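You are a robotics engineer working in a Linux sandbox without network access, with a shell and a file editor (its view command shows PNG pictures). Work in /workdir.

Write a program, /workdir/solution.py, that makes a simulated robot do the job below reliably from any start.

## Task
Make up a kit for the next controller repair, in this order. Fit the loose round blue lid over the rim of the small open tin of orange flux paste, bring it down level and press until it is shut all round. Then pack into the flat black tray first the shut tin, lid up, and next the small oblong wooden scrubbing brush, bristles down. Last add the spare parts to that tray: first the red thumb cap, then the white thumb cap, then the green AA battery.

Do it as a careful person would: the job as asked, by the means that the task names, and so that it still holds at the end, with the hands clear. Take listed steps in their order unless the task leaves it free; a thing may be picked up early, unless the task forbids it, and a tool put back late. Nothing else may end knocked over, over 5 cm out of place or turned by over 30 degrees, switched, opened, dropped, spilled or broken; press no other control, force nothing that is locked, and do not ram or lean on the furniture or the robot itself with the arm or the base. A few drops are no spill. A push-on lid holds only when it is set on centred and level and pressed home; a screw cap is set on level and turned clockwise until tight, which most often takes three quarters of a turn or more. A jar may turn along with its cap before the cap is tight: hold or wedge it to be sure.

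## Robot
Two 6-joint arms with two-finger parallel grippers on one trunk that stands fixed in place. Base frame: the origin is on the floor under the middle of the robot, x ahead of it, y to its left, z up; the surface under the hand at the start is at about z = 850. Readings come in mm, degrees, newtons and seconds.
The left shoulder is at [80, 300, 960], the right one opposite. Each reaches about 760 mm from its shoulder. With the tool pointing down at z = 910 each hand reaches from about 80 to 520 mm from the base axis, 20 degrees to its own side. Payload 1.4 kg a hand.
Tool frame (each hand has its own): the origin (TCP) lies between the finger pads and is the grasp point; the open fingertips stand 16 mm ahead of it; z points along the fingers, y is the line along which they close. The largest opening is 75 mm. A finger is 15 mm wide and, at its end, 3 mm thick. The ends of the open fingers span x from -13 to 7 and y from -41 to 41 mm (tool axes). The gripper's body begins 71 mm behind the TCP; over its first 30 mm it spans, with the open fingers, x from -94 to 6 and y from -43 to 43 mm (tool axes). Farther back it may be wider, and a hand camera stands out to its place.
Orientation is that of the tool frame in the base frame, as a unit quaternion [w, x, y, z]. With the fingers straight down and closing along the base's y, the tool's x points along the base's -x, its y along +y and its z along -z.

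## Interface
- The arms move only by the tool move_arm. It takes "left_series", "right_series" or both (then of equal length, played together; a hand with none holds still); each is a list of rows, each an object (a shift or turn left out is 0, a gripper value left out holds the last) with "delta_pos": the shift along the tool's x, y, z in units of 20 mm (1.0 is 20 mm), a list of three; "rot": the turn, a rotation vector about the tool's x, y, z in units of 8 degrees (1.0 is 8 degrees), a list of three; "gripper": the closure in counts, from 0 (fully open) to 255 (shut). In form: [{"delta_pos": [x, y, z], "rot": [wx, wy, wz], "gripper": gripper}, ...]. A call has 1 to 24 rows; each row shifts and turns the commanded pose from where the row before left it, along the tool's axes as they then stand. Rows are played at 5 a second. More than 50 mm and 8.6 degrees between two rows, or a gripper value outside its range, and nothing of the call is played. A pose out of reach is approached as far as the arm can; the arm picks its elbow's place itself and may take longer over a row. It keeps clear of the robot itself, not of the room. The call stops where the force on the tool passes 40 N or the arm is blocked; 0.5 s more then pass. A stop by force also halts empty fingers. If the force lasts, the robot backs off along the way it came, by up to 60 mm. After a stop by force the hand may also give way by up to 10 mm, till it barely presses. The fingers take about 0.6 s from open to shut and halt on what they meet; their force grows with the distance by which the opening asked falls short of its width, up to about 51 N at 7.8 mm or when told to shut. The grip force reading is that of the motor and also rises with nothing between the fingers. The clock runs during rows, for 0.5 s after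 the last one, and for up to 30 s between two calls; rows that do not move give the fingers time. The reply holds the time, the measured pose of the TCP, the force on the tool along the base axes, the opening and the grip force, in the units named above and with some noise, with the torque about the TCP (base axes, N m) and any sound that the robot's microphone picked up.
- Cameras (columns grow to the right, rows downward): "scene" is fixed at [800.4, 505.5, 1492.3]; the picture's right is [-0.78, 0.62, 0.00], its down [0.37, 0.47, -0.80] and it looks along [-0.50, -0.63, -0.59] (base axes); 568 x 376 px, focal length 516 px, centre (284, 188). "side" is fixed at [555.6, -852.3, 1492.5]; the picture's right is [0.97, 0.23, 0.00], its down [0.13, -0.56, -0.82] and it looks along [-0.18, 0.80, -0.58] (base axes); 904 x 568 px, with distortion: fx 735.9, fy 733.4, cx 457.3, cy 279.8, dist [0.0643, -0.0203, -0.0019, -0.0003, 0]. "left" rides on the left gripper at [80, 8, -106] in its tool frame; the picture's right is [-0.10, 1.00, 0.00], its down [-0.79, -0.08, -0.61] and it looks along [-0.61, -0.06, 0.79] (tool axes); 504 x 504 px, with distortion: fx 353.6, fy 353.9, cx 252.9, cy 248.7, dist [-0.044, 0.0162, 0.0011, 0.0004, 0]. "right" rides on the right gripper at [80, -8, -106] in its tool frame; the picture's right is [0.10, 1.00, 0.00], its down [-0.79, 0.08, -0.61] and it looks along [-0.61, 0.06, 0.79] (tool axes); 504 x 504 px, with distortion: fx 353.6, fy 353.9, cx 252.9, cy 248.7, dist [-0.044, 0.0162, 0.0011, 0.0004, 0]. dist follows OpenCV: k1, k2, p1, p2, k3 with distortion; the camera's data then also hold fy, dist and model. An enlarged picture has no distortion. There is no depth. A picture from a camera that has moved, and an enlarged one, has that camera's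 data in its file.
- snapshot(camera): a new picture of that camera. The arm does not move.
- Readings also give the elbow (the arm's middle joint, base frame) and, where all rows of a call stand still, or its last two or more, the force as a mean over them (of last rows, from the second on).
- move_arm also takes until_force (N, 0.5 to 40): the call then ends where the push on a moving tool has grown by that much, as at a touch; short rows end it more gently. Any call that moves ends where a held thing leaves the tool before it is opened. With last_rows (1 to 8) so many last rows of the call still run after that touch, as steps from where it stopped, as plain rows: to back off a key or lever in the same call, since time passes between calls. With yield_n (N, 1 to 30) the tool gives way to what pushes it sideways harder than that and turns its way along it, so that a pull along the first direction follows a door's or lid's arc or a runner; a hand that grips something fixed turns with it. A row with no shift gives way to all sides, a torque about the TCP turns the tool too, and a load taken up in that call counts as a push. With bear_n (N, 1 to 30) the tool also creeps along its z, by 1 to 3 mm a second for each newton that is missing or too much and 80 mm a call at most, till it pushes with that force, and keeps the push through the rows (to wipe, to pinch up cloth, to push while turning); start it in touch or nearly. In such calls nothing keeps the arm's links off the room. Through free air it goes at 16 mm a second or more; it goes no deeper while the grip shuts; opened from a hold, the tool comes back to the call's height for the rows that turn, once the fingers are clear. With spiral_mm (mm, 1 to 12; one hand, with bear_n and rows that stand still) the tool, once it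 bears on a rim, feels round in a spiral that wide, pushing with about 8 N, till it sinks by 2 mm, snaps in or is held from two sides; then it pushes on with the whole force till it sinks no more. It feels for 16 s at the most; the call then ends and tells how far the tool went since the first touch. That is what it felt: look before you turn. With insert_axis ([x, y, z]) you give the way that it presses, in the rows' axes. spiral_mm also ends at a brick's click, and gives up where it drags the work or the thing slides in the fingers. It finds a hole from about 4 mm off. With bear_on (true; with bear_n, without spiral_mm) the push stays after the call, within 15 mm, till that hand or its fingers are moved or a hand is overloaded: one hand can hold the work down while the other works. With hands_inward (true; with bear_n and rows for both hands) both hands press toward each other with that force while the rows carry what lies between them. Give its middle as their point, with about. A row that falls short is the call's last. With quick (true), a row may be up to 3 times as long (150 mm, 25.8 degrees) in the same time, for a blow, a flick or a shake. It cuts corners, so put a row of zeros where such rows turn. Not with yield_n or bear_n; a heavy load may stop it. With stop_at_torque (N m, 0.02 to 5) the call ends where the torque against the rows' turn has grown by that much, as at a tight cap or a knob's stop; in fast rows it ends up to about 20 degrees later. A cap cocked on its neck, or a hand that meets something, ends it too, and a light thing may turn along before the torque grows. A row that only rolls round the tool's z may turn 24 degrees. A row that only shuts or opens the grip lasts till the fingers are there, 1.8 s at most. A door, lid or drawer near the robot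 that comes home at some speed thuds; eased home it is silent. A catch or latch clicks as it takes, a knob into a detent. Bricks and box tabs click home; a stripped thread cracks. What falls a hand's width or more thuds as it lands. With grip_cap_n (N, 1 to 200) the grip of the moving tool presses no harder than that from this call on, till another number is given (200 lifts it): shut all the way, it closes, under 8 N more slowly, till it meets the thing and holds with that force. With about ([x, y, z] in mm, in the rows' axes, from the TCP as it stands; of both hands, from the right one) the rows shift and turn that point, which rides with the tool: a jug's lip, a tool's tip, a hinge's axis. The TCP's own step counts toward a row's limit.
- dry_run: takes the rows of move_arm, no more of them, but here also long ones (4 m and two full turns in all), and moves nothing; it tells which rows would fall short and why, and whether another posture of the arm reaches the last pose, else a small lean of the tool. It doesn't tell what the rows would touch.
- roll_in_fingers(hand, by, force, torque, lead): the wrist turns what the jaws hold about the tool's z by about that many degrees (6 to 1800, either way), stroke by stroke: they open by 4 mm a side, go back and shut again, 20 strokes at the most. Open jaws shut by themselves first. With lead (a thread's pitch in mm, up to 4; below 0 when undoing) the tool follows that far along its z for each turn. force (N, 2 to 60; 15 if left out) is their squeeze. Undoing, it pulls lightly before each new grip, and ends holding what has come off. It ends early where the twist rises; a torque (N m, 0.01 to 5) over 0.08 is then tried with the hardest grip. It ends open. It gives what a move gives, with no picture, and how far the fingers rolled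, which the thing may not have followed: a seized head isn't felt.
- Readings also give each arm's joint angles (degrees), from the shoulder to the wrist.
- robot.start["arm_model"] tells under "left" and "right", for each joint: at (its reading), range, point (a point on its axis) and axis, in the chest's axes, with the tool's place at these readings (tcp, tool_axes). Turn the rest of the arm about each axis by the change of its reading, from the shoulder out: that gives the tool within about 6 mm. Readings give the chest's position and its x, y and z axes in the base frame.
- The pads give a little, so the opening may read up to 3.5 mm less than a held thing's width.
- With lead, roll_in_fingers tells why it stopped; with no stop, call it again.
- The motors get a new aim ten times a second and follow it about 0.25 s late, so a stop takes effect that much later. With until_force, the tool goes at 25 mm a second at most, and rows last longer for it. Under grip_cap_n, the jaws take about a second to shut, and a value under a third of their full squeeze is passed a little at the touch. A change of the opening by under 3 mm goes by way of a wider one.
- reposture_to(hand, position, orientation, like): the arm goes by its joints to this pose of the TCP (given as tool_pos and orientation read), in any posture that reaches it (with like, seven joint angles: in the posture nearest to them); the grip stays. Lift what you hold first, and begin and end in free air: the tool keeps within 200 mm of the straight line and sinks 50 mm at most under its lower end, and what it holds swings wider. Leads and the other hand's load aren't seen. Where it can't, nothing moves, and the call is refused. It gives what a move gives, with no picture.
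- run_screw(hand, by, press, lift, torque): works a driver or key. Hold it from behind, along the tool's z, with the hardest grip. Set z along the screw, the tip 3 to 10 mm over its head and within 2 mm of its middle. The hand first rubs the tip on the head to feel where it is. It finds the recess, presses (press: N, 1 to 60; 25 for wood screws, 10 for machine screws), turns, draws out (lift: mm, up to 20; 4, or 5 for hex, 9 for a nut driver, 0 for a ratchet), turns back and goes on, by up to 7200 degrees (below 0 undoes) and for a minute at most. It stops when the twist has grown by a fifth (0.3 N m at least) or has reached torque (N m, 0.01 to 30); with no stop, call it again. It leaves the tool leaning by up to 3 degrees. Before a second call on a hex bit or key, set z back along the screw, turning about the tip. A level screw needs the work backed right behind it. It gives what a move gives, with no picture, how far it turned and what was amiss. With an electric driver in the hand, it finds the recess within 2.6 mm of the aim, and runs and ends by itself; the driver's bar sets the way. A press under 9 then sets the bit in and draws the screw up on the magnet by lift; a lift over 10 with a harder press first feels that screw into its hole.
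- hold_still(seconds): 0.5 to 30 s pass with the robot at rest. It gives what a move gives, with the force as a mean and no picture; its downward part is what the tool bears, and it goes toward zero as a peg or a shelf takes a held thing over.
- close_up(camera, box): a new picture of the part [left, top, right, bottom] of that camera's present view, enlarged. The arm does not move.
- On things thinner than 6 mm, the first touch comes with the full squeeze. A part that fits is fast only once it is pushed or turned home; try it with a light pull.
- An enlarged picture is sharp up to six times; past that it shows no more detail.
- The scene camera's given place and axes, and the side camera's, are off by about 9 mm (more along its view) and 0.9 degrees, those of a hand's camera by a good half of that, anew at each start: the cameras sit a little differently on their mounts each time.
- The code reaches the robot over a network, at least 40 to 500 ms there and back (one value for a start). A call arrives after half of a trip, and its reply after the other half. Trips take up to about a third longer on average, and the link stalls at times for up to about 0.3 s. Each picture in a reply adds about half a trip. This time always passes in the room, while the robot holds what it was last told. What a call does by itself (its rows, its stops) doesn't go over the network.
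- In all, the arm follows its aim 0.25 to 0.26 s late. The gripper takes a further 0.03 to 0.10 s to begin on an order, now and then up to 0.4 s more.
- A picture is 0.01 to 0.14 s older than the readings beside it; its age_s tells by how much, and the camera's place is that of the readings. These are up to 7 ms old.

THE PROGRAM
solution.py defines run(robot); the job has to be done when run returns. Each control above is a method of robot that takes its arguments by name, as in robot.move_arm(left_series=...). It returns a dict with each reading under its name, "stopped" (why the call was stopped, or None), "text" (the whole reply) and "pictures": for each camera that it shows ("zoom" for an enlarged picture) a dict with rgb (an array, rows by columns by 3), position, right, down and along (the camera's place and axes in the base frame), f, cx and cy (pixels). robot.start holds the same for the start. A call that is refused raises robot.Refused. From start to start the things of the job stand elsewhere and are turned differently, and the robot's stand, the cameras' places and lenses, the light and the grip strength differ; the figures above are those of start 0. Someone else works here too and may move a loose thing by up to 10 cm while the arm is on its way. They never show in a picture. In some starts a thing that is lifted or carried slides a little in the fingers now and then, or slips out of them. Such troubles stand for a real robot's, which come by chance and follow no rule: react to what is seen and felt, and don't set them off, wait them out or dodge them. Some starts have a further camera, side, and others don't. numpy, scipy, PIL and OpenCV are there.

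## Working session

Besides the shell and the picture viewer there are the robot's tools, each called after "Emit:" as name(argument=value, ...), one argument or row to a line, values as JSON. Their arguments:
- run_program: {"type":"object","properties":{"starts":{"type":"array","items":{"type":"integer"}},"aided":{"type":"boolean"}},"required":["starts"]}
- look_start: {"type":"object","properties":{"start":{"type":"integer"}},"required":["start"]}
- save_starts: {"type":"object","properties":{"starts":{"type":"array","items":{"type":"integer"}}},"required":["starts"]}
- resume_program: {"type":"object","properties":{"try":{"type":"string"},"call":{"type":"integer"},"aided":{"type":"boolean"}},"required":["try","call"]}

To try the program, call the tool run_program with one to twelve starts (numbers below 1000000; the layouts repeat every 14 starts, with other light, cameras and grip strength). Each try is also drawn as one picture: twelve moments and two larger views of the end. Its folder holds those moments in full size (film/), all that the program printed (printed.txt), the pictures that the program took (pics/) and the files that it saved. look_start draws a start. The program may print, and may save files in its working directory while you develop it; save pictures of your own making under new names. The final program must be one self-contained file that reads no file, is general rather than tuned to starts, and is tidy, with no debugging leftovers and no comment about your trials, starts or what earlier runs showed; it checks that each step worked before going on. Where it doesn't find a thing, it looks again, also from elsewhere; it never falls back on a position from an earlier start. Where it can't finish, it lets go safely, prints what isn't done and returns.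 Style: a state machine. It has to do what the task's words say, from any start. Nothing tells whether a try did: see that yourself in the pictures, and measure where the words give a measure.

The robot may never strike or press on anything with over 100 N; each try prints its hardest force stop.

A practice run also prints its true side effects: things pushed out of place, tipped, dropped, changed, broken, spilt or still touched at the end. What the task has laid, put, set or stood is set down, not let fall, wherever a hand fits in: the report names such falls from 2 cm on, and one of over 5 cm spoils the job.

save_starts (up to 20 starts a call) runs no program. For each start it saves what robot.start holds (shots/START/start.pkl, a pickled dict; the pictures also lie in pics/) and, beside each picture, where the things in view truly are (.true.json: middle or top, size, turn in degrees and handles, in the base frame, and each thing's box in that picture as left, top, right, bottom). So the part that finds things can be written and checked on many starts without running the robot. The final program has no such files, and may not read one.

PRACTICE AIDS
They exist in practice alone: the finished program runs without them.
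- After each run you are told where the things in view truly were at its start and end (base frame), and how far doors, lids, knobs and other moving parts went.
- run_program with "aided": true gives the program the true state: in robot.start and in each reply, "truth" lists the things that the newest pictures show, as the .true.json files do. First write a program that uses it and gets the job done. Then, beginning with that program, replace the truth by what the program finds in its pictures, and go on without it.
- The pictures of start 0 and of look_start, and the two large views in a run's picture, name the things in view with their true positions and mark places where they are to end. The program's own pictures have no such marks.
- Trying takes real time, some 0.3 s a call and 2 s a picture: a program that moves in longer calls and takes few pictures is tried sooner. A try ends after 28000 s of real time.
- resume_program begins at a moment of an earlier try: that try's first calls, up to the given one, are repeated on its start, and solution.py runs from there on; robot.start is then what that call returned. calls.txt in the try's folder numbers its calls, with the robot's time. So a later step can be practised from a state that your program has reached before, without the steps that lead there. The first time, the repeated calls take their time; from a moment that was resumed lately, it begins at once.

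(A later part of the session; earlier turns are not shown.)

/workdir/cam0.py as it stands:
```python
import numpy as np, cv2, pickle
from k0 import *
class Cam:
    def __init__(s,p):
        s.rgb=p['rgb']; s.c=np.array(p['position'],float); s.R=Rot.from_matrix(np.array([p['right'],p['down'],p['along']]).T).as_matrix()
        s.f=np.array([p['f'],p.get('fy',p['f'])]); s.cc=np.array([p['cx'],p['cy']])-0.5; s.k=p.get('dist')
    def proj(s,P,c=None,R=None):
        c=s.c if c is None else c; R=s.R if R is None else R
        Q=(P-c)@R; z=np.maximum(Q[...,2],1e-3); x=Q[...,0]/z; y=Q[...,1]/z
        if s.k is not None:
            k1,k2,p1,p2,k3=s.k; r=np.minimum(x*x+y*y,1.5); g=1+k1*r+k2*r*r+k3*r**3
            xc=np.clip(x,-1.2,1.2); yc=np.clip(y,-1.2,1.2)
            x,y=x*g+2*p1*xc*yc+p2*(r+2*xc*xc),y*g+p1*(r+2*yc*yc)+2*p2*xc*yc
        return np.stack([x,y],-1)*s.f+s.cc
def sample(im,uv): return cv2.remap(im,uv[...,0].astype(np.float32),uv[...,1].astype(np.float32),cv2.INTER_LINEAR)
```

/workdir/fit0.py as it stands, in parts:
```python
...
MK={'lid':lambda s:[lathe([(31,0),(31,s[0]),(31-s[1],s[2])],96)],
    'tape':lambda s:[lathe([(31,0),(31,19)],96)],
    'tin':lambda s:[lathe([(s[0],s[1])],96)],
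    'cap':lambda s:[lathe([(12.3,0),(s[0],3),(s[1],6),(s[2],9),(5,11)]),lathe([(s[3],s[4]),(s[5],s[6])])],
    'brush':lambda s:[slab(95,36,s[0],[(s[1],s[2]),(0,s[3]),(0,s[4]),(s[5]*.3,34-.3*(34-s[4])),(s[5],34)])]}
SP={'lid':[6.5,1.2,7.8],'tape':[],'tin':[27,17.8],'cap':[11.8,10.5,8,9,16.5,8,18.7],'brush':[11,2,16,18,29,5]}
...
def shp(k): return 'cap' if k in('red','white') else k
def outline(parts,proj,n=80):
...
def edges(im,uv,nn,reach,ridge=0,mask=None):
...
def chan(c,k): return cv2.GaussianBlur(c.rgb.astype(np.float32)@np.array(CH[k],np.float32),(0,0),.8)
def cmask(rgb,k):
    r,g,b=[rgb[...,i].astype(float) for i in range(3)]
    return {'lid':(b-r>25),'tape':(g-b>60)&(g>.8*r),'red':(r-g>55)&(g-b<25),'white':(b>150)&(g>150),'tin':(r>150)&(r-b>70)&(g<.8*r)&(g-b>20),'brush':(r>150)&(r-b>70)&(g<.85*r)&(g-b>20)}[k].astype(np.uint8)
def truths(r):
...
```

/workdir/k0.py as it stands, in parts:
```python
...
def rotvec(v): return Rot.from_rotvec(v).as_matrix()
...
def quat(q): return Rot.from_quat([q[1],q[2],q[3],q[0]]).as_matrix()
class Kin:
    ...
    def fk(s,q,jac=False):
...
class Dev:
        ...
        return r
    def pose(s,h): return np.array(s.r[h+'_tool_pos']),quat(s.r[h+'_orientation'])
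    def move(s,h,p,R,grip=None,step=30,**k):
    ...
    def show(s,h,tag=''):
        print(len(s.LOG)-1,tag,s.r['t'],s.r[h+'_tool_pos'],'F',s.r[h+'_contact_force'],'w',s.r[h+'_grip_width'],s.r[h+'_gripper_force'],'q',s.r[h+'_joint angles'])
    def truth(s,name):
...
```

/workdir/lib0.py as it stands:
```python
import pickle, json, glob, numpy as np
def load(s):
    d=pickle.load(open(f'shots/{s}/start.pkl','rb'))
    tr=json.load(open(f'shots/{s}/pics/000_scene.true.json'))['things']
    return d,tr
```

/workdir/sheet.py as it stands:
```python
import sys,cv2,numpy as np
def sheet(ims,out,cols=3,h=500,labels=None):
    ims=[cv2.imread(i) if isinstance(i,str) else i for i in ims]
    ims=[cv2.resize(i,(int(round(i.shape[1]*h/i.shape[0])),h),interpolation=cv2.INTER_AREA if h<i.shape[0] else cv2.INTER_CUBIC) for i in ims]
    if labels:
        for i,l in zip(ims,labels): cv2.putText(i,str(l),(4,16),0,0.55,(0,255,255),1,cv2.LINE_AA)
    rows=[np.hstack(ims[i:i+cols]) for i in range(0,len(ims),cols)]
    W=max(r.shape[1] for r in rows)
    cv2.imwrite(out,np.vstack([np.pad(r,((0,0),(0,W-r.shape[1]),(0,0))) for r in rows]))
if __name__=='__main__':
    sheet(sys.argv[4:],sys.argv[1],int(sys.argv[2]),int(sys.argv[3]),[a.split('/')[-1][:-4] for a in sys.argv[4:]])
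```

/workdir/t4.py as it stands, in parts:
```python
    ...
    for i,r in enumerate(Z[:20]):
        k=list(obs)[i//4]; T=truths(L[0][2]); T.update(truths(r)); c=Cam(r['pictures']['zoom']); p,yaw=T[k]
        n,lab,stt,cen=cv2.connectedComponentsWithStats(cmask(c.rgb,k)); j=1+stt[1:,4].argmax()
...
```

```bash
cd /workdir; export OMP_NUM_THREADS=1; cat > t5.py <<'E'
from fit0 import *
from sheet import sheet
np.set_printoptions(suppress=True,linewidth=200)
import sys
OUT={}
for st,runs in((7,('003','004')),(3,('003',)),(13,('003',)),(11,('004',))):
  for h in('right','left'):
    rec=[];ims=[]
    for run in runs:
      L=pickle.load(open(f'runs/{run}_start{st}/log.pkl','rb')); T={}
      for n,k,r in L[::-1]: T.update(truths(r))
      for idx,(n,kw,r) in enumerate(L):
        T.update(truths(r))
        if kw.get('camera')!=h: continue
        c=Cam(list(r['pictures'].values())[0]); tcp=np.array(r[h+'_tool_pos']); M=[]; im=c.rgb[...,::-1].copy()
        for k in('lid','tape','tin','brush','red','white'):
            if k not in T: continue
            p,yaw=T[k]; Rz=rotvec([0,0,np.radians(yaw)]); parts=[P@Rz.T for P in MK[shp(k)]({'lid':[6.92,.93,7.96],'brush':[12.25,.42,16.58,18.16,30.25,4.49],'cap':[11.34,9.62,7.5,8.61,17.06,7.83,18.68]}.get(shp(k),SP[shp(k)]))]; P=np.vstack(parts)
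            dist=(p-c.c)@c.R[:,2]
            if not 40<dist<420: continue
            u=c.proj(P+p); n_,lab,stt,cen=cv2.connectedComponentsWithStats(cmask(c.rgb,k))
            if n_<2: continue
            e=np.linalg.norm(stt[1:,:2]+stt[1:,2:4]/2-(u.min(0)+u.max(0))/2,axis=1)/c.f[0]/.15+np.abs(np.log(stt[1:,2:4]/np.ptp(u,axis=0))).max(1)/.3; j=1+e.argmin()
            if e.min()>1.4 or stt[j,0]==0 or stt[j,1]==0 or stt[j,0]+stt[j,2]>=c.rgb.shape[1] or stt[j,1]+stt[j,3]>=c.rgb.shape[0]: continue
            def f(x):
                u=c.proj(P*(.96 if k=='tin' else 1)+x); return np.r_[u.min(0)-stt[j,:2]+.5,u.max(0)-stt[j,:2]-stt[j,2:4]+.5,(x[2]-850)*.1]
            x=np.r_[least_squares(f,p).x,0,0,0]; ch=chan(c,k)
            for reach in(8,4,3,2):
                a,b,w,uv,nn=outline(parts,lambda P:c.proj(P@Rof(x).T+x[:3]),50); q,ok=edges(ch,uv,nn,reach,max(1.5,round(1.5*c.f[0]/dist)/2) if k=='tin' else 0); w=w[:,None]; Q=(P[a]*(1-w)+P[b]*w)[ok];q=q[ok];nn=nn[ok]
                g=lambda x:np.r_[((c.proj(Q@Rof(x).T+x[:3])-q)*nn).sum(1),x[3:]*.15,(x[2]-850)*.05]
                x=least_squares(g,x,loss='cauchy',f_scale=.5).x
            good=abs(g(x)[:-4])<.8
            if good.sum()<.85*len(ok): continue
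            M.append((k,p,Q[good],q[good],nn[good],x))
            for u in q[good]: cv2.circle(im,tuple(np.round(u).astype(int).tolist()),1,(0,255,0),-1)
        c.rgb=None
        if M: rec.append(dict(idx=(run,idx),cam=c,q=np.array(r[h+'_joint angles'])[[0,1,3,4,5,6]],tcp=tcp,R=quat(r[h+'_orientation']),M=M)); ims.append(im)
    OUT[st,h]=(Kin(L[0][2],h),rec); print(st,h,len(rec),sum(len(r['M']) for r in rec))
pickle.dump(OUT,open('v/obs.pkl','wb'))
E
time python3 t5.py
cat > t6.py <<'E'
from fit0 import *
np.set_printoptions(suppress=True,linewidth=200,precision=2)
import sys
OUT=pickle.load(open('v/obs.pkl','rb'))
mode=sys.argv[1]
def grav(K,q):
    p,R,J,A,P=K.fk(q,True); W=p+R@[-44,0,-166]
    com=[(1,1.2,(P[1]+P[2])/2),(2,.85,(P[2]+P[3])/2),(3,.46,(P[3]+P[4])/2),(4,.35,P[5]),(5,.7,p+R@[-44,0,-80])]
    return np.array([sum(np.cross((c-P[i])/1000,[0,0,-9.81*m])@A[i] for l,m,c in com if l>=i) for i in range(6)])
for key,(K,rec) in OUT.items():
    for r in rec: r['tau']=grav(K,r['q']); r['fk']=K.fk(r['q'])
    kinds=['tin','brush','red','white']
    def campose(r,v):
        dq=v[:6]+v[12:18]*r['tau']+v[18:24]*np.tanh(r['tau']/.05)
        p1,R1=K.fk(r['q']+dq); p0,R0=r['fk']; E=R1@R0.T; c=r['cam']
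        return p1+E@(c.c+c.R@v[6:9]-p0),E@c.R@rotvec(np.radians(v[9:12])),p1-p0,E
    def f(v,sep=False):
        R=[]
        for r in rec:
            cc,RR,_,_=campose(r,v)
            for k,p,Q,q,nn,x in r['M']:
                d=np.r_[v[24+2*kinds.index(k):][:2],0] if k in kinds else 0
                R.append(((r['cam'].proj(Q+p+d,cc,RR)-q)*nn).sum(1)/r['cam'].f[0]*150/7)
        if sep: return R
        return np.concatenate(R+[.3*v/np.r_[[2]*6,[4]*3,[.4]*3,[1 if 'g' in mode else 1e-4]*6,[1 if 'b' in mode else 1e-4]*6,[.3]*8]])
    v=least_squares(f,np.zeros(32),max_nfev=10).x
    e=np.array([np.sqrt((x**2).mean())*7 for x in f(v,True)])
    print(key,'rms mm@150: med %.2f max %.2f'%(np.median(e),e.max()),'dq',v[:6],'cam',v[6:12],'\n     sag',v[12:18],'play',v[18:24])
    print('     tcp err',np.mean([campose(r,v)[2] for r in rec],0),np.std([campose(r,v)[2] for r in rec],0),'tau',np.mean([r['tau'] for r in rec],0))
E
python3 t6.py o;echo; python3 t6.py g; echo; python3 t6.py gb
```

```text
Traceback (most recent call last):
  File "/workdir/t5.py", line 29, in <module>
    a,b,w,uv,nn=outline(parts,lambda P:c.proj(P@Rof(x).T+x[:3]),50); q,ok=edges(ch,uv,nn,reach,max(1.5,round(1.5*c.f[0]/dist)/2) if k=='tin' else 0); w=w[:,None]; Q=(P[a]*(1-w)+P[b]*w)[ok];q=q[ok];nn=nn[ok]
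                ~~~~~~~^^^^^^^^^^^^^^^^^^^^^^^^^^^^^^^^^^^^^^^^^^^^
  File "/workdir/fit0.py", line 22, in outline
    U=[proj(P) for P in parts]; H=[cv2.convexHull(u.astype(np.float32),returnPoints=False)[:,0] for u in U]
       ~~~~^^^
  File "/workdir/t5.py", line 29, in <lambda>
    a,b,w,uv,nn=outline(parts,lambda P:c.proj(P@Rof(x).T+x[:3]),50); q,ok=edges(ch,uv,nn,reach,max(1.5,round(1.5*c.f[0]/dist)/2) if k=='tin' else 0); w=w[:,None]; Q=(P[a]*(1-w)+P[b]*w)[ok];q=q[ok];nn=nn[ok]
                                                ^^^
NameError: name 'Rof' is not defined. Did you mean: 'Rot'?

real	0m0.572s
user	0m0.436s
sys	0m0.114s
Traceback (most recent call last):
  File "/workdir/t6.py", line 4, in <module>
    OUT=pickle.load(open('v/obs.pkl','rb'))
                    ~~~~^^^^^^^^^^^^^^^^^^
FileNotFoundError: [Errno 2] No such file or directory: 'v/obs.pkl'
Traceback (most recent call last):
  File "/workdir/t6.py", line 4, in <module>
    OUT=pickle.load(open('v/obs.pkl','rb'))
                    ~~~~^^^^^^^^^^^^^^^^^^
FileNotFoundError: [Errno 2] No such file or directory: 'v/obs.pkl'
Traceback (most recent call last):
  File "/workdir/t6.py", line 4, in <module>
    OUT=pickle.load(open('v/obs.pkl','rb'))
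                    ~~~~^^^^^^^^^^^^^^^^^^
FileNotFoundError: [Errno 2] No such file or directory: 'v/obs.pkl'
```

```bash
cd /workdir; export OMP_NUM_THREADS=1; echo 'def Rof(x): return rotvec(np.radians([x[3],x[4],0]))@rotvec([0,0,np.radians(x[5])])' >> fit0.py; time python3 t5.py; python3 t6.py o;echo; python3 t6.py g; echo; python3 t6.py gb
```

```text
7 right 34 47
7 left 41 55
3 right 24 51
3 left 25 34
13 right 27 46
13 left 15 18
11 right 16 18
11 left 11 13
(7, 'right') rms mm@150: med 0.84 max 1.80 dq [ 0.46 -0.26 -1.24  0.21  0.18 -2.61] cam [ 0.67 -5.85  1.58 -0.83 -0.64 -0.64] 
     sag [ 0.  0. -0. -0.  0.  0.] play [ 0. -0. -0.  0. -0.  0.]
     tcp err [4.91 2.65 8.08] [1.28 0.75 0.61] tau [0.   8.21 5.34 0.63 0.06 0.  ]
(7, 'left') rms mm@150: med 0.46 max 1.11 dq [-0.73  0.78 -0.46  1.07 -0.71  2.42] cam [-3.21  1.33 -7.44 -0.28  0.02 -0.03] 
     sag [-0.  0.  0.  0. -0.  0.] play [-0.  0. -0.  0. -0.  0.]
     tcp err [-1.63  2.82 -4.06] [1.1  0.67 0.87] tau [ 0.    8.76  5.37  0.64  0.   -0.  ]
(3, 'right') rms mm@150: med 0.44 max 0.90 dq [ 0.11  0.1   0.5  -0.92 -0.39 -3.88] cam [ 0.2  -4.49  7.14  0.8  -0.25 -0.45] 
     sag [-0.  0. -0. -0. -0.  0.] play [-0.  0.  0. -0. -0. -0.]
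     tcp err [ 2.41  0.25 -2.77] [0.91 0.8  0.27] tau [ 0.    9.47  5.12  0.41  0.01 -0.  ]
(3, 'left') rms mm@150: med 0.52 max 1.96 dq [ 0.31  1.04 -0.25  1.42  1.82 -2.77] cam [-5.08  5.42  4.43  0.38  0.17  0.56] 
     sag [ 0. -0.  0.  0. -0. -0.] play [-0.  0. -0.  0. -0. -0.]
     tcp err [-2.34  6.31 -7.35] [0.92 1.25 1.44] tau [0.   8.76 5.38 0.61 0.01 0.  ]
(13, 'right') rms mm@150: med 0.39 max 1.24 dq [-0.9   0.01  0.04  0.25 -1.66 -0.56] cam [-4.05  1.71 -1.09  0.19 -0.22 -0.12] 
     sag [-0.  0.  0.  0. -0.  0.] play [0. 0. 0. 0. 0. 0.]
     tcp err [-0.72 -1.87 -0.01] [0.3  0.6  0.46] tau [0.   7.96 5.29 0.57 0.11 0.  ]
(13, 'left') rms mm@150: med 0.33 max 0.91 dq [ 0.77 -0.09 -1.25  0.62  1.03  1.04] cam [-0.77 -7.03  2.53 -0.94  0.   -0.04] 
     sag [-0.  0. -0.  0. -0.  0.] play [ 0. -0. -0.  0. -0.  0.]
     tcp err [ 1.1  -4.4   7.11] [0.96 0.25 0.61] tau [ 0.    8.75  5.39  0.61 -0.17 -0.  ]
(11, 'right') rms mm@150: med 0.67 max 1.16 dq [ 0.04 -0.28 -0.34  0.19 -0.25 -1.08] cam [  0.51 -10.94  13.08  -0.94   0.01  -0.08] 
     sag [-0.  0. -0. -0. -0.  0.] play [ 0. -0. -0.  0. -0.  0.]
     tcp err [1.15 0.53 3.67] [0.35 0.22 0.3 ] tau [ 0.    9.06  5.31  0.69  0.06 -0.  ]
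(11, 'left') rms mm@150: med 0.52 max 1.82 dq [0.28 0.32 0.17 1.24 2.35 1.13] cam [ 2.69  3.33 -5.96  0.64 -0.97 -0.89] 
     sag [-0. -0.  0.  0. -0.  0.] play [0. 0. 0. 0. 0. 0.]
     tcp err [-3.62  6.13 -4.44] [1.13 0.89 1.56] tau [0.   9.41 5.31 0.66 0.02 0.  ]

(7, 'right') rms mm@150: med 0.60 max 1.23 dq [ 0.43 -4.07  5.12 -2.03  0.16 -2.56] cam [-0.96 -4.82  5.92 -0.46 -0.37 -0.33] 
     sag [ 0.    0.21 -0.69  1.1   2.21  0.  ] play [-0. -0.  0. -0. -0.  0.]
     tcp err [0.37 0.76 9.52] [1.7  0.88 1.37] tau [0.   8.21 5.34 0.63 0.06 0.  ]
(7, 'left') rms mm@150: med 0.46 max 0.97 dq [-0.68  0.07 -0.44  0.99 -0.59  2.49] cam [-2.6  -1.35 -5.23 -0.3  -0.15 -0.15] 
     sag [-0.    0.03 -0.02  0.62  0.46  0.  ] play [ 0.  0. -0.  0. -0.  0.]
     tcp err [-2.37  3.04 -0.79] [1.01 0.74 0.82] tau [ 0.    8.76  5.37  0.64  0.   -0.  ]
(3, 'right') rms mm@150: med 0.42 max 0.87 dq [ 0.13  0.59  2.55 -1.34 -0.36 -3.87] cam [ 0.43 -3.28  5.06  0.69 -0.28 -0.47] 
     sag [-0.   -0.03 -0.37  0.24 -0.7  -0.  ] play [-0.  0.  0. -0. -0.  0.]
     tcp err [ 2.98  0.5  -5.23] [0.86 0.88 0.54] tau [ 0.    9.47  5.12  0.41  0.01 -0.  ]
(3, 'left') rms mm@150: med 0.41 max 1.82 dq [ 0.31  3.29  0.26  1.65  1.84 -2.72] cam [-4.8   5.88  1.99  0.78  0.11  0.48] 
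     sag [-0.   -0.13 -0.36  0.63 -2.16 -0.  ] play [ 0.  0.  0.  0. -0. -0.]
     tcp err [ 0.66  4.71 -7.97] [1.05 1.93 1.29] tau [0.   8.76 5.38 0.61 0.01 0.  ]
(13, 'right') rms mm@150: med 0.39 max 1.21 dq [-0.78 -0.53 -1.32  0.42 -1.45 -0.4 ] cam [-4.53 -0.58  0.49  0.12 -0.12 -0.02] 
     sag [-0.    0.03  0.23  0.14 -0.02  0.  ] play [-0. -0. -0.  0.  0.  0.]
     tcp err [-1.25 -1.67  2.3 ] [0.37 0.56 0.5 ] tau [0.   7.96 5.29 0.57 0.11 0.  ]
(13, 'left') rms mm@150: med 0.32 max 0.78 dq [ 0.59 -0.7   1.74 -0.19  0.71  0.9 ] cam [-2.12 -4.67  0.13 -0.74  0.21  0.17] 
     sag [ 0.    0.07 -0.49  0.71 -1.    0.  ] play [ 0. -0.  0. -0.  0.  0.]
     tcp err [ 1.62 -3.62  5.62] [0.69 0.48 1.49] tau [ 0.    8.75  5.39  0.61 -0.17 -0.  ]
(11, 'right') rms mm@150: med 0.68 max 1.14 dq [ 0.12 -0.48  0.33 -0.4  -0.1  -0.97] cam [ 0.35 -9.36 10.82 -0.74  0.01 -0.05] 
     sag [-0.    0.02 -0.02 -0.43 -1.71  0.  ] play [ 0. -0.  0. -0. -0.  0.]
     tcp err [1.95 1.34 1.64] [0.28 0.63 0.61] tau [ 0.    9.06  5.31  0.69  0.06 -0.  ]
(11, 'left') rms mm@150: med 0.23 max 0.97 dq [0.53 3.2  0.14 2.25 2.74 0.61] cam [ 0.7  -1.72 -6.29 -0.31 -0.25 -0.24] 
     sag [ 0.   -0.19 -0.44  1.58  0.15  0.  ] play [-0.  0.  0.  0.  0. -0.]
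     tcp err [-2.81  4.99 -1.73] [2.56 0.37 1.67] tau [0.   9.41 5.31 0.66 0.02 0.  ]

(7, 'right') rms mm@150: med 0.56 max 1.38 dq [ 0.49 -2.91  3.77 -1.57  0.26 -2.44] cam [-0.85 -4.29  4.33 -0.32 -0.42 -0.36] 
     sag [-0.    0.19 -0.65  0.82  2.85  0.  ] play [-0.   -0.73  0.94 -0.39 -0.34  0.01]
     tcp err [1.26 1.58 8.77] [1.44 0.68 1.46] tau [0.   8.21 5.34 0.63 0.06 0.  ]
(7, 'left') rms mm@150: med 0.44 max 1.01 dq [-0.66  0.1  -0.45  0.78 -0.57  2.52] cam [-2.46 -1.11 -5.6  -0.26 -0.17 -0.17] 
     sag [0.   0.03 0.   0.54 0.56 0.  ] play [ 0.    0.03 -0.11  0.2  -0.07  0.09]
     tcp err [-2.17  2.88 -1.05] [1.05 0.7  0.83] tau [ 0.    8.76  5.37  0.64  0.   -0.  ]
(3, 'right') rms mm@150: med 0.44 max 0.95 dq [ 0.24  0.58  2.11 -0.81 -0.16 -3.74] cam [-0.08 -3.13  4.26  0.68 -0.18 -0.38] 
     sag [ 0.   -0.03 -0.38  0.17 -0.18  0.  ] play [-0.    0.14  0.53 -0.6  -0.15  0.  ]
     tcp err [ 3.17  1.02 -5.86] [0.82 0.94 0.58] tau [ 0.    9.47  5.12  0.41  0.01 -0.  ]
(3, 'left') rms mm@150: med 0.39 max 1.89 dq [ 0.33  2.76 -0.43  1.44  1.85 -2.71] cam [-4.72  6.05  1.59  0.81  0.1   0.46] 
     sag [ 0.   -0.14 -0.22  0.38 -1.95 -0.  ] play [ 0.    0.69 -0.11  0.36 -0.11 -0.04]
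     tcp err [ 0.91  4.51 -8.23] [1.09 2.04 1.36] tau [0.   8.76 5.38 0.61 0.01 0.  ]
(13, 'right') rms mm@150: med 0.35 max 1.20 dq [-0.76 -0.71 -0.52  0.31 -1.41 -0.39] cam [-4.96 -1.08  1.67 -0.02 -0.09  0.02] 
     sag [-0.    0.05  0.12  0.47 -0.22  0.  ] play [ 0.   -0.18 -0.13  0.08  0.2   0.01]
     tcp err [-2.21 -1.95  3.08] [0.59 0.68 0.48] tau [0.   7.96 5.29 0.57 0.11 0.  ]
(13, 'left') rms mm@150: med 0.32 max 0.74 dq [ 0.7  -1.24  1.55 -0.49  0.9   0.93] cam [-2.22 -4.4   1.37 -0.8   0.29  0.23] 
     sag [-0.    0.1  -0.38  0.62 -1.08  0.  ] play [ 0.   -0.31  0.39 -0.12  0.28  0.01]
     tcp err [ 0.04 -3.72  5.55] [0.44 0.34 1.31] tau [ 0.    8.75  5.39  0.61 -0.17 -0.  ]
(11, 'right') rms mm@150: med 0.69 max 1.14 dq [ 0.17 -0.22  0.03 -0.59  0.25 -0.83] cam [ 1.05 -9.57  9.15 -0.39  0.13  0.04] 
     sag [ 0.    0.01  0.02 -0.57 -1.24  0.  ] play [ 0.   -0.05  0.01 -0.15 -0.69  0.01]
     tcp err [3.87 1.72 1.74] [0.44 1.36 0.87] tau [ 0.    9.06  5.31  0.69  0.06 -0.  ]
(11, 'left') rms mm@150: med 0.22 max 0.98 dq [0.54 2.57 0.05 1.82 2.77 0.62] cam [ 0.74 -1.65 -6.17 -0.36 -0.26 -0.25] 
     sag [ 0.   -0.19 -0.42  1.54 -0.13  0.  ] play [ 0.    0.64  0.01  0.46  0.11 -0.  ]
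     tcp err [-2.92  5.05 -1.89] [2.52 0.39 1.69] tau [0.   9.41 5.31 0.66 0.02 0.  ]
real	0m14.446s
user	0m13.916s
sys	0m1.130s
```

```bash
cd /workdir; export OMP_NUM_THREADS=1; cat > t7.py <<'E'
from fit0 import *
from sheet import sheet
from lib0 import load
ims=[]
for st,h in((13,'right'),(3,'left')):
    L=pickle.load(open(f'runs/003_start{st}/log.pkl','rb'))
    for op in(1,0):
        I=np.array([r['pictures'][h]['rgb'] for n,k,r in L if h in r['pictures'] and (r[h+'_grip_width']>70)==op and (op or abs(r[h+'_grip_width']-4.4)<1)]).astype(np.float32)
        if op: m=I.mean(0)
        else: m=I[:1].mean(0)
        im=cv2.resize((255*(m/255)**.6).astype(np.uint8)[170:450],None,fx=2,fy=2,interpolation=cv2.INTER_CUBIC)[...,::-1].copy(); ims.append(im)
sheet(ims,'v/a.png',2,560)
ims=[]
for s in range(20):
    d,_=load(s)
    for h in('left','right'):
        p=d['pictures'][h]; ims.append(p['rgb'][150:300,100:420,::-1].copy())
        R=quat(d[h+'_orientation'])
        if s<5: print(h,((p['position']-d[h+'_tool_pos'])@R).round(1),(p['along']@R).round(3),p['f'],p.get('fy'),p['cx'],p['cy'],p.get('dist'),p['rgb'].shape)
sheet(ims,'v/b.png',6,150)
E
python3 t7.py
```

```text
left [  79.3    7.2 -106.7] [-0.609 -0.06   0.791] 353.6 353.9 252.9 248.7 [-0.044   0.0162  0.0011  0.0004  0.    ] (504, 504, 3)
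right [  79.8   -7.4 -105.7] [-0.609  0.059  0.791] 353.6 353.9 252.9 248.7 [-0.044   0.0162  0.0011  0.0004  0.    ] (504, 504, 3)
left [  79.2    8.7 -106.8] [-0.61  -0.059  0.791] 353.6 353.9 252.9 248.7 [-0.044   0.0162  0.0011  0.0004  0.    ] (504, 504, 3)
right [  79.4   -8.4 -105.4] [-0.608  0.061  0.791] 353.6 353.9 252.9 248.7 [-0.044   0.0162  0.0011  0.0004  0.    ] (504, 504, 3)
left [  78.7    7.9 -106.7] [-0.608 -0.06   0.791] 353.6 353.9 252.9 248.7 [-0.044   0.0162  0.0011  0.0004  0.    ] (504, 504, 3)
right [  79.9   -8.  -105.5] [-0.609  0.062  0.791] 353.6 353.9 252.9 248.7 [-0.044   0.0162  0.0011  0.0004  0.    ] (504, 504, 3)
left [  78.8    7.4 -106.9] [-0.609 -0.06   0.791] 353.6 353.9 252.9 248.7 [-0.044   0.0162  0.0011  0.0004  0.    ] (504, 504, 3)
right [  79.6   -7.7 -105.8] [-0.61   0.061  0.79 ] 353.6 353.9 252.9 248.7 [-0.044   0.0162  0.0011  0.0004  0.    ] (504, 504, 3)
left [  80.5    7.9 -106.6] [-0.607 -0.059  0.792] 353.6 353.9 252.9 248.7 [-0.044   0.0162  0.0011  0.0004  0.    ] (504, 504, 3)
right [ 74.1  -7.4 -99.2] [-0.608  0.06   0.792] 353.6 353.9 252.9 248.7 [-0.044   0.0162  0.0011  0.0004  0.    ] (504, 504, 3)
```

View /workdir/v/a.png

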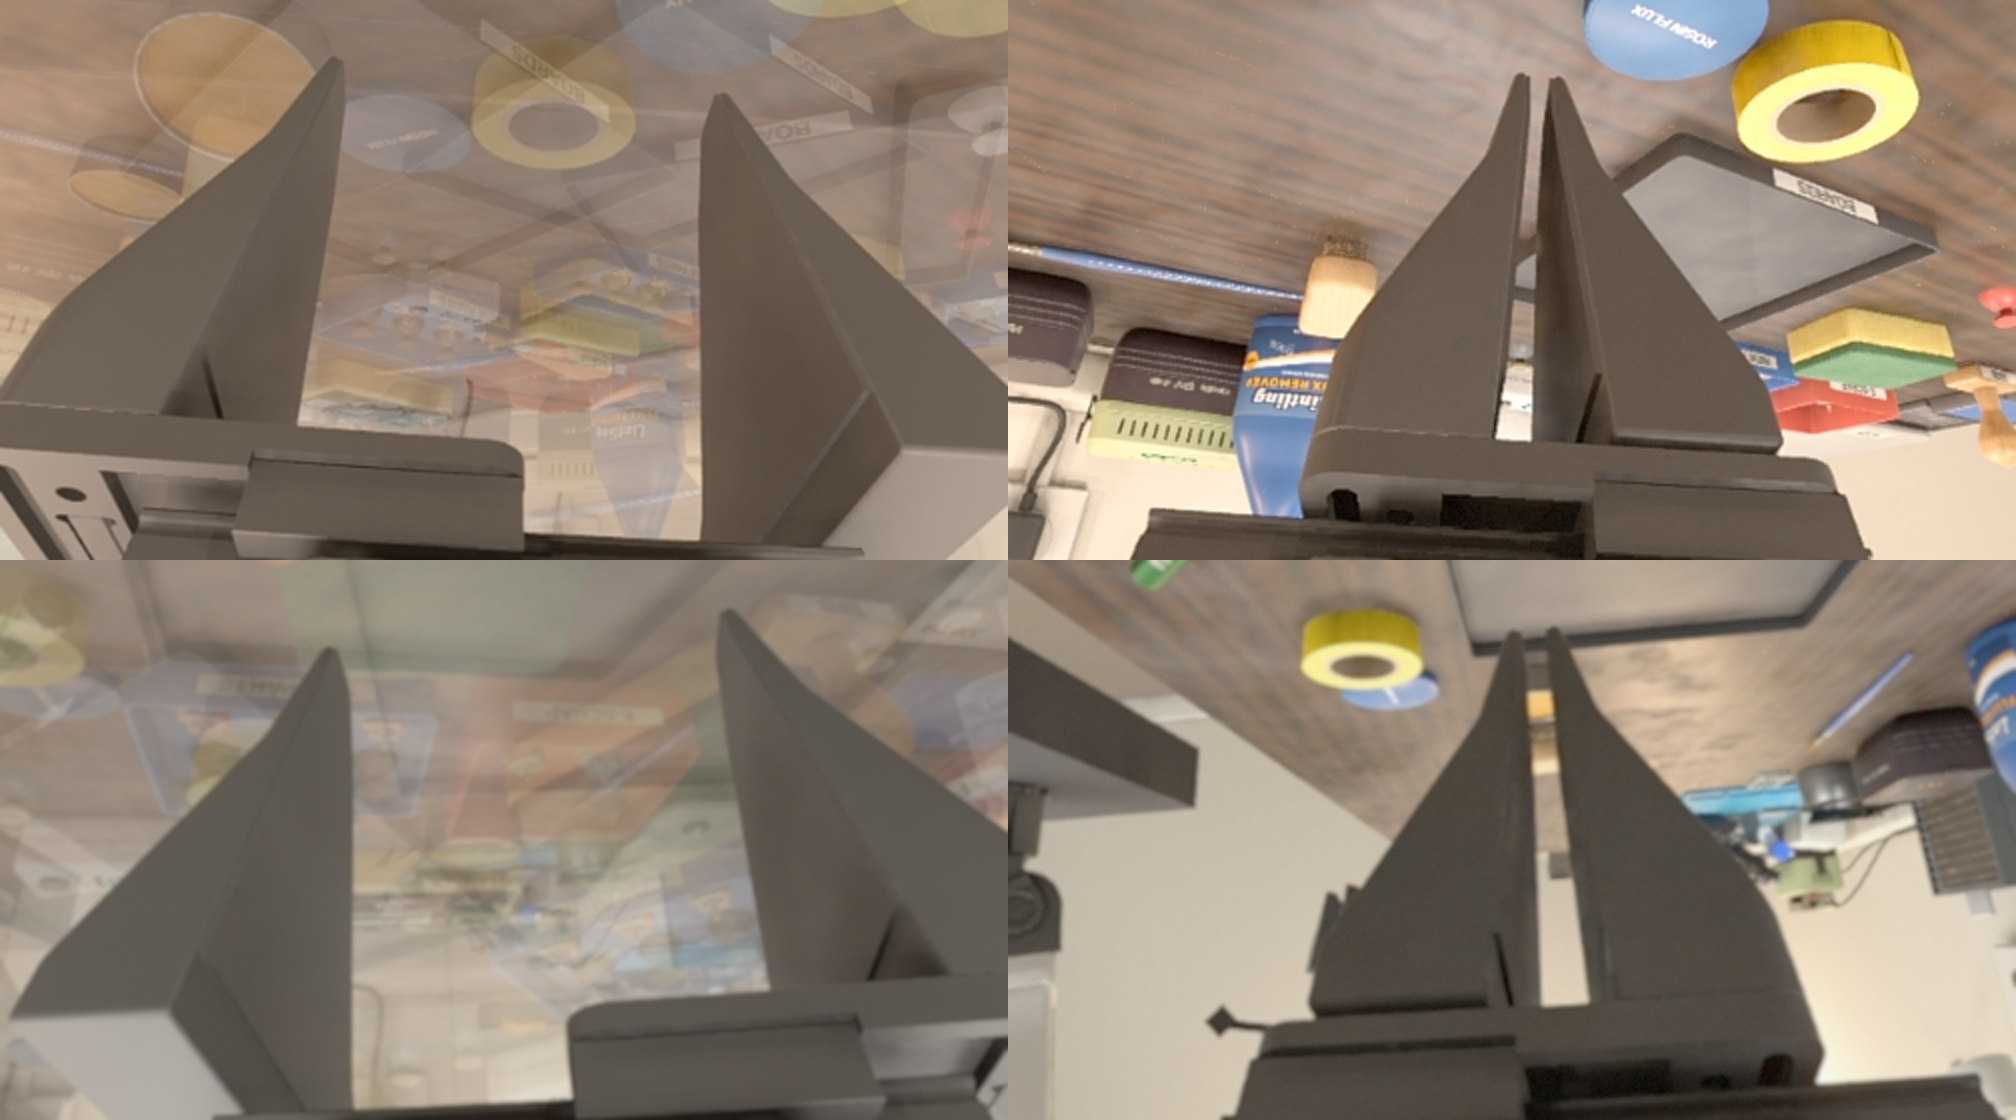

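View /workdir/v/b.png

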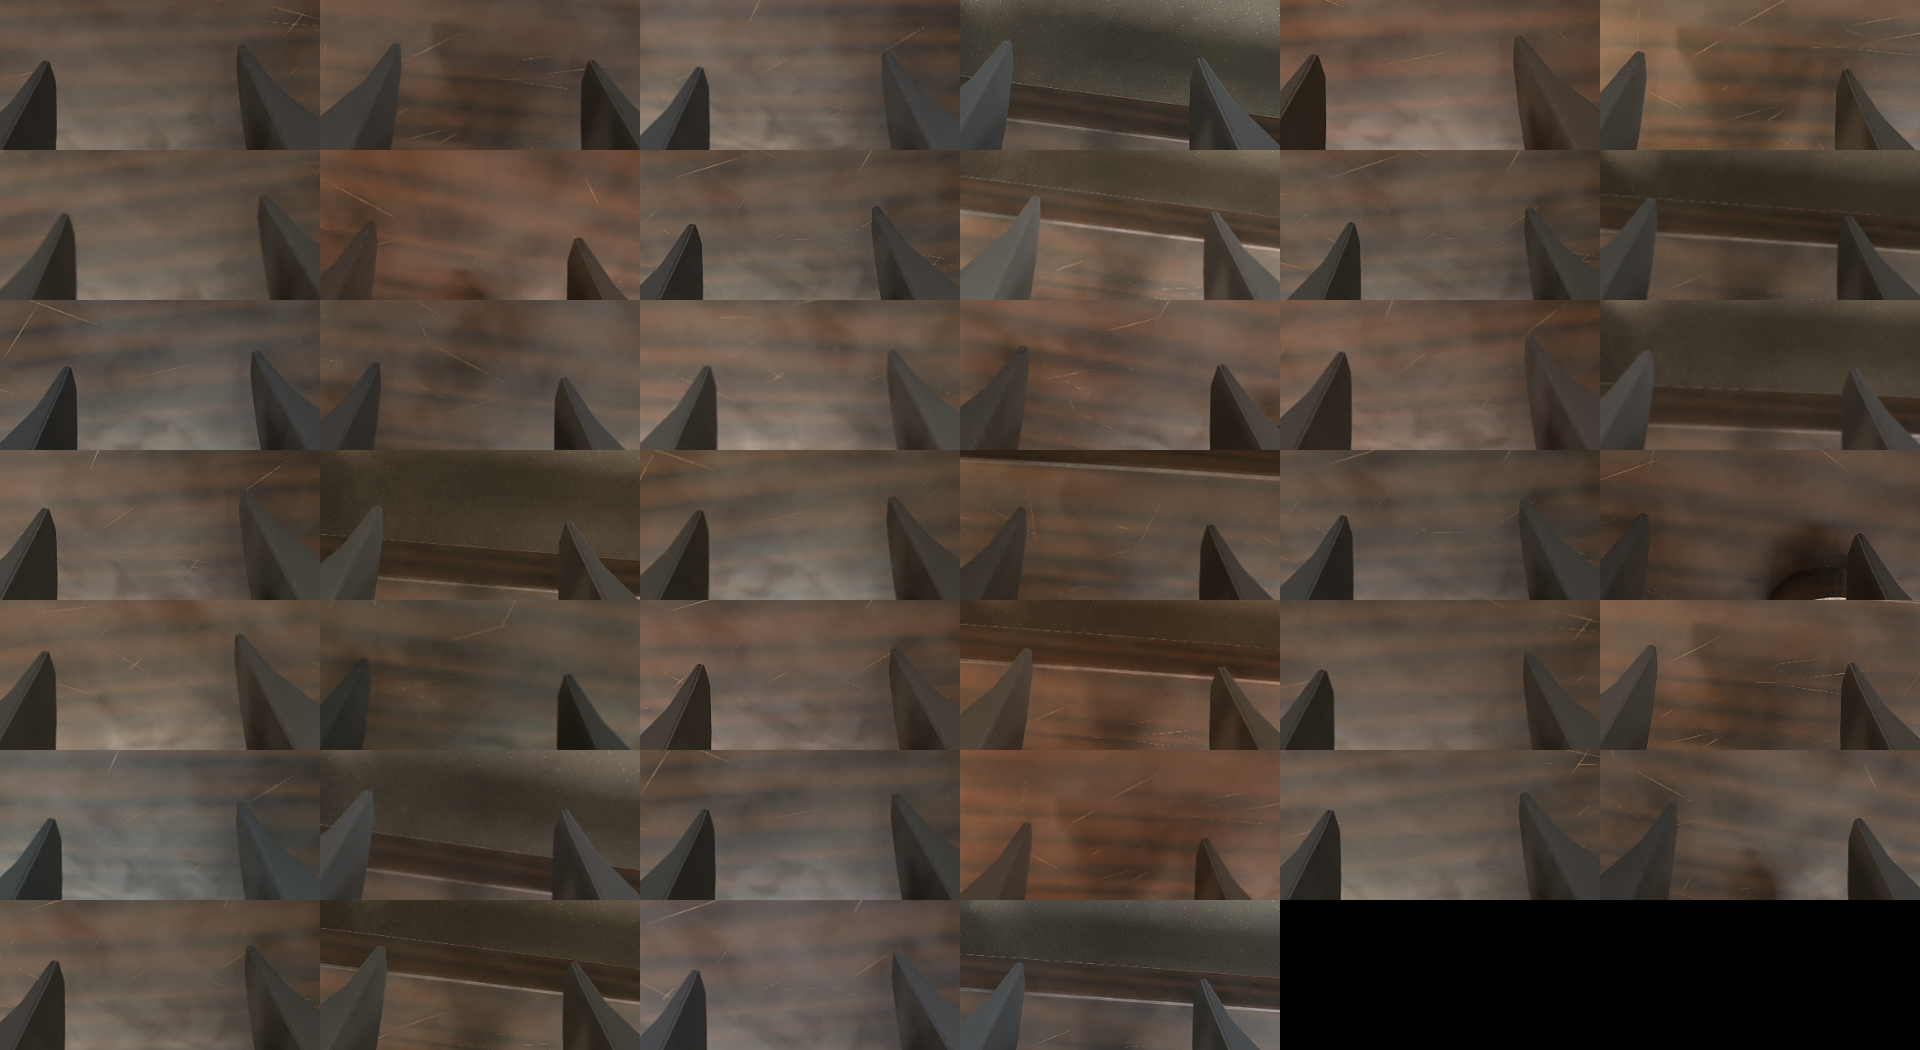

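```bash
cd /workdir; export OMP_NUM_THREADS=1; cat > t8.py <<'E'
from fit0 import *
from sheet import sheet
from lib0 import load
np.set_printoptions(suppress=True,linewidth=200,precision=2)
def toolcam(p,r,h):
    c=Cam(p); R=quat(r[h+'_orientation']); c.c=(c.c-r[h+'_tool_pos'])@R; c.R=R.T@c.R; c.w=r[h+'_grip_width']; c.w=75 if c.w>74 else c.w
    c.ch=cv2.GaussianBlur(c.rgb[...,0].astype(np.float32),(0,0),.7); return c
G={}
for st,run in((7,'003'),(3,'003'),(13,'003'),(11,'004'),(0,'002')):
    L=pickle.load(open(f'runs/{run}_start{st}/log.pkl','rb'))
    for h in('left','right'):
        C=[toolcam(r['pictures'][h],r,h) for n,k,r in L[1:] if h in r['pictures'] and h+'_tool_pos' in r]
        if C: 
            print(st,h,np.mean([c.c for c in C],0),np.std([c.c for c in C],0))
            C=[c for c in C if c.w>70][:5]+[c for c in C if c.w<70][::4]
            for c in C: c.c=C[0].c; c.R=C[0].R
            G[st,h]=C
for s in range(20):
    d,_=load(s)
    for h in('left','right'):
        if (s,h) not in G and (h=='left' or s in(2,6,10,12,14,16,17)): G[s,h]=[toolcam(d['pictures'][h],d,h)]
# vertices: outer far, outer knee, outer tip, inner tip, inner heel, inner mid, inner far
V0=np.array([[6,20,-40],[6,6.5,-4],[6,2.5,16],[6,0,16],[-2,0,16],[-13,0,-2],[-28,0,-22.]])
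def pts(V,w):
    P=[];T=[]
    for sy in(1,-1):
        for i,n in ((0,8),(1,8),(2,1),(3,3),(4,6),(5,6)):
            if w<40 and i>2: continue
            t=(np.arange(n)+1)/(n+1); a,b=[(V[j]+[0,w/2,0])*[1,sy,1] for j in(i,i+1)]
            P.append(a+t[:,None]*(b-a)); T.append(np.tile((b-a)*sy*.01,(n,1)))
    return np.vstack(P),np.vstack(T)
def pr(c,P,m): return c.proj(P,c.c+c.R@m[:3],c.R@rotvec(np.radians(m[3:])))
def nrm(c,P,T,m):
    u=pr(c,P,m); d=pr(c,P+T,m)-u; return u,np.c_[-d[:,1],d[:,0]]/np.linalg.norm(d,axis=1)[:,None]
M={}
for k,C in G.items():
    g=np.stack(np.meshgrid(np.arange(-14,14.1,.7),np.arange(-14,14.1,.7),np.arange(-16,16.1,2)),-1).reshape(-1,3); sc=0
    for c in C[:3]:
        P,T=pts(V0,c.w); _,n=nrm(c,P,T,np.zeros(6)); u=c.proj(P[None]-(g@c.R.T)[:,None]); sc=sc+np.clip(sample(c.ch,u+3*n)-sample(c.ch,u-3*n),-20,20).sum(1)
    M[k]=np.r_[g[sc.argmax()],0,0,0]
V=V0.copy()
for reach in(6,4,3,2):
    O=[]
    for i,(k,C) in enumerate(G.items()):
        for c in C:
            u,n=nrm(c,*pts(V,c.w),M[k]); q,ok=edges(-c.ch,u,n,reach); O.append((i,c,q,n,ok))
    def f(v,sep=0):
        V=v[:21].reshape(7,3); m=v[21:].reshape(-1,6)
        R=[((pr(c,pts(V,c.w)[0],m[i])-q)*n).sum(1)[ok] for i,c,q,n,ok in O]
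        if sep: return R
        R=np.concatenate(R); R=np.sign(R)*np.sqrt(np.log1p((R/.5)**2))
        return np.r_[R,(m/[3,3,5,.35,.35,.35]).ravel(),((V-V0)*np.array([[.1,.1,5],[.1,.1,.1],[.1,.1,.1],[.1,5,.1],[.1,5,.1],[.1,5,5],[.1,5,5]])).ravel(),(V[2,2]-V[3,2])*5,(V[2,0]-V[3,0])*5]
    v=least_squares(f,np.r_[V.ravel(),np.ravel(list(M.values()))],max_nfev=8).x; V=v[:21].reshape(7,3); M=dict(zip(G,v[21:].reshape(-1,6)))
print(V)
R=f(v,1)
for i,k in enumerate(M): print(k,M[k],np.median(abs(np.concatenate([r for r,o in zip(R,O) if o[0]==i]))).round(2))
print(np.mean(list(M.values()),0),np.std(list(M.values()),0))
ims=[]
for k in list(G)[:8]+list(G)[-4:]:
    c=G[k][0]; im=cv2.resize(c.rgb[...,::-1],None,fx=2,fy=2)
    for u in pr(c,pts(V,c.w)[0],M[k]): cv2.circle(im,tuple(np.round(u*2+.5).astype(int).tolist()),1,(0,255,0),-1)
    ims.append(im[320:760])
sheet(ims,'v/a.png',3,290)
E
time python3 t8.py
```

```text
7 left [  78.92    7.06 -106.47] [0.43 0.43 0.29]
7 right [  79.74   -7.48 -105.4 ] [0.39 0.25 0.23]
3 left [  78.91    7.81 -106.3 ] [0.52 0.48 0.55]
3 right [  79.83   -7.53 -105.73] [0.23 0.28 0.2 ]
13 left [  78.88    7.16 -106.16] [1.27 0.66 1.47]
13 right [  80.03   -7.37 -105.49] [0.38 0.26 0.21]
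11 left [  78.85    8.24 -106.48] [0.39 0.39 0.34]
11 right [  80.14   -7.75 -105.67] [0.18 0.32 0.2 ]
[[  7.54  18.04 -40.  ]
 [  7.4    7.56 -14.62]
 [  7.26   2.82  12.52]
 [  7.34  -0.    12.5 ]
 [ -3.49  -0.06  12.39]
 [-16.71   0.05  -1.88]
 [-33.98   1.09 -21.94]]
(7, 'left') [-1.24  0.77 -9.63 -0.04 -0.38  0.12] 0.15
(7, 'right') [-4.51  2.19 -0.13  0.03  0.07 -0.54] 0.13
(3, 'left') [-4.12  1.28 -0.3   0.11 -0.18  0.5 ] 0.11
(3, 'right') [ 0.08 -6.44  6.22  0.68 -0.35 -0.08] 0.12
(13, 'left') [-4.39 -0.64 -2.78 -0.45  0.64  0.07] 0.11
(13, 'right') [-3.71  2.09 -3.16 -0.12 -0.31 -0.48] 0.16
(11, 'left') [  0.63   1.53 -13.64  -0.13  -0.51   0.4 ] 0.07
(11, 'right') [-0.86 -6.37 11.75 -0.44  0.27 -0.48] 0.07
(0, 'left') [ 4.94  1.4  -0.7  -0.35 -0.19 -0.2 ] 0.07
(1, 'left') [-0.83  0.28 -7.55 -0.09 -0.11  0.08] 0.06
(2, 'left') [ 5.63  3.98  4.87 -0.13  0.23  0.23] 0.05
(2, 'right') [ 3.47 -0.83  5.45 -0.25  0.02 -0.08] 0.05
(4, 'left') [ 3.29 -0.17 -9.2   0.04  0.08  0.43] 0.07
(5, 'left') [ -2.54   0.54 -16.58   0.26   0.03  -0.01] 0.05
(6, 'left') [-4.09  1.92 -6.78  0.44 -0.16 -0.15] 0.08
(6, 'right') [ 1.01 -2.64 -7.15  0.08  0.04  0.11] 0.06
(8, 'left') [ 0.07  9.4  -5.97 -0.12 -0.18 -0.33] 0.05
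(9, 'left') [ 3.38  3.89  2.   -0.25  0.08  0.6 ] 0.07
(10, 'left') [ 0.35  2.85 -2.72  0.09  0.1  -0.79] 0.07
(10, 'right') [-1.1  -1.97 -7.12 -0.07 -0.13 -0.69] 0.06
(12, 'left') [ 4.26  7.19 -1.33 -0.17  0.06  0.03] 0.07
(12, 'right') [ 2.8  -2.91  2.88 -0.16 -0.24  0.02] 0.08
(14, 'left') [ 3.85 -0.83  7.07 -0.05 -0.18 -0.05] 0.08
(14, 'right') [ 0.86  2.83  0.99  0.3  -0.12 -0.28] 0.07
(15, 'left') [ 2.72  0.76 -4.67 -0.17 -0.07  0.1 ] 0.06
(16, 'left') [-3.17  4.95 -3.92  0.32 -0.22 -0.07] 0.07
(16, 'right') [ -0.28  -6.55 -16.34   0.09  -0.11  -0.44] 0.07
(17, 'left') [ 0.84  2.53 -2.38  0.05  0.27  0.4 ] 0.05
(17, 'right') [-4.11  0.9  -9.11 -0.23 -0.37 -0.11] 0.07
(18, 'left') [-0.72  1.77 -1.58 -0.11  0.11 -0.37] 0.06
(19, 'left') [-1.79 -1.39  3.15  0.17  0.2   0.36] 0.07
[ 0.02  0.72 -2.85 -0.02 -0.05 -0.05] [2.95 3.47 6.61 0.24 0.23 0.35]
real	1m46.105s
user	1m45.070s
sys	0m1.071s
```

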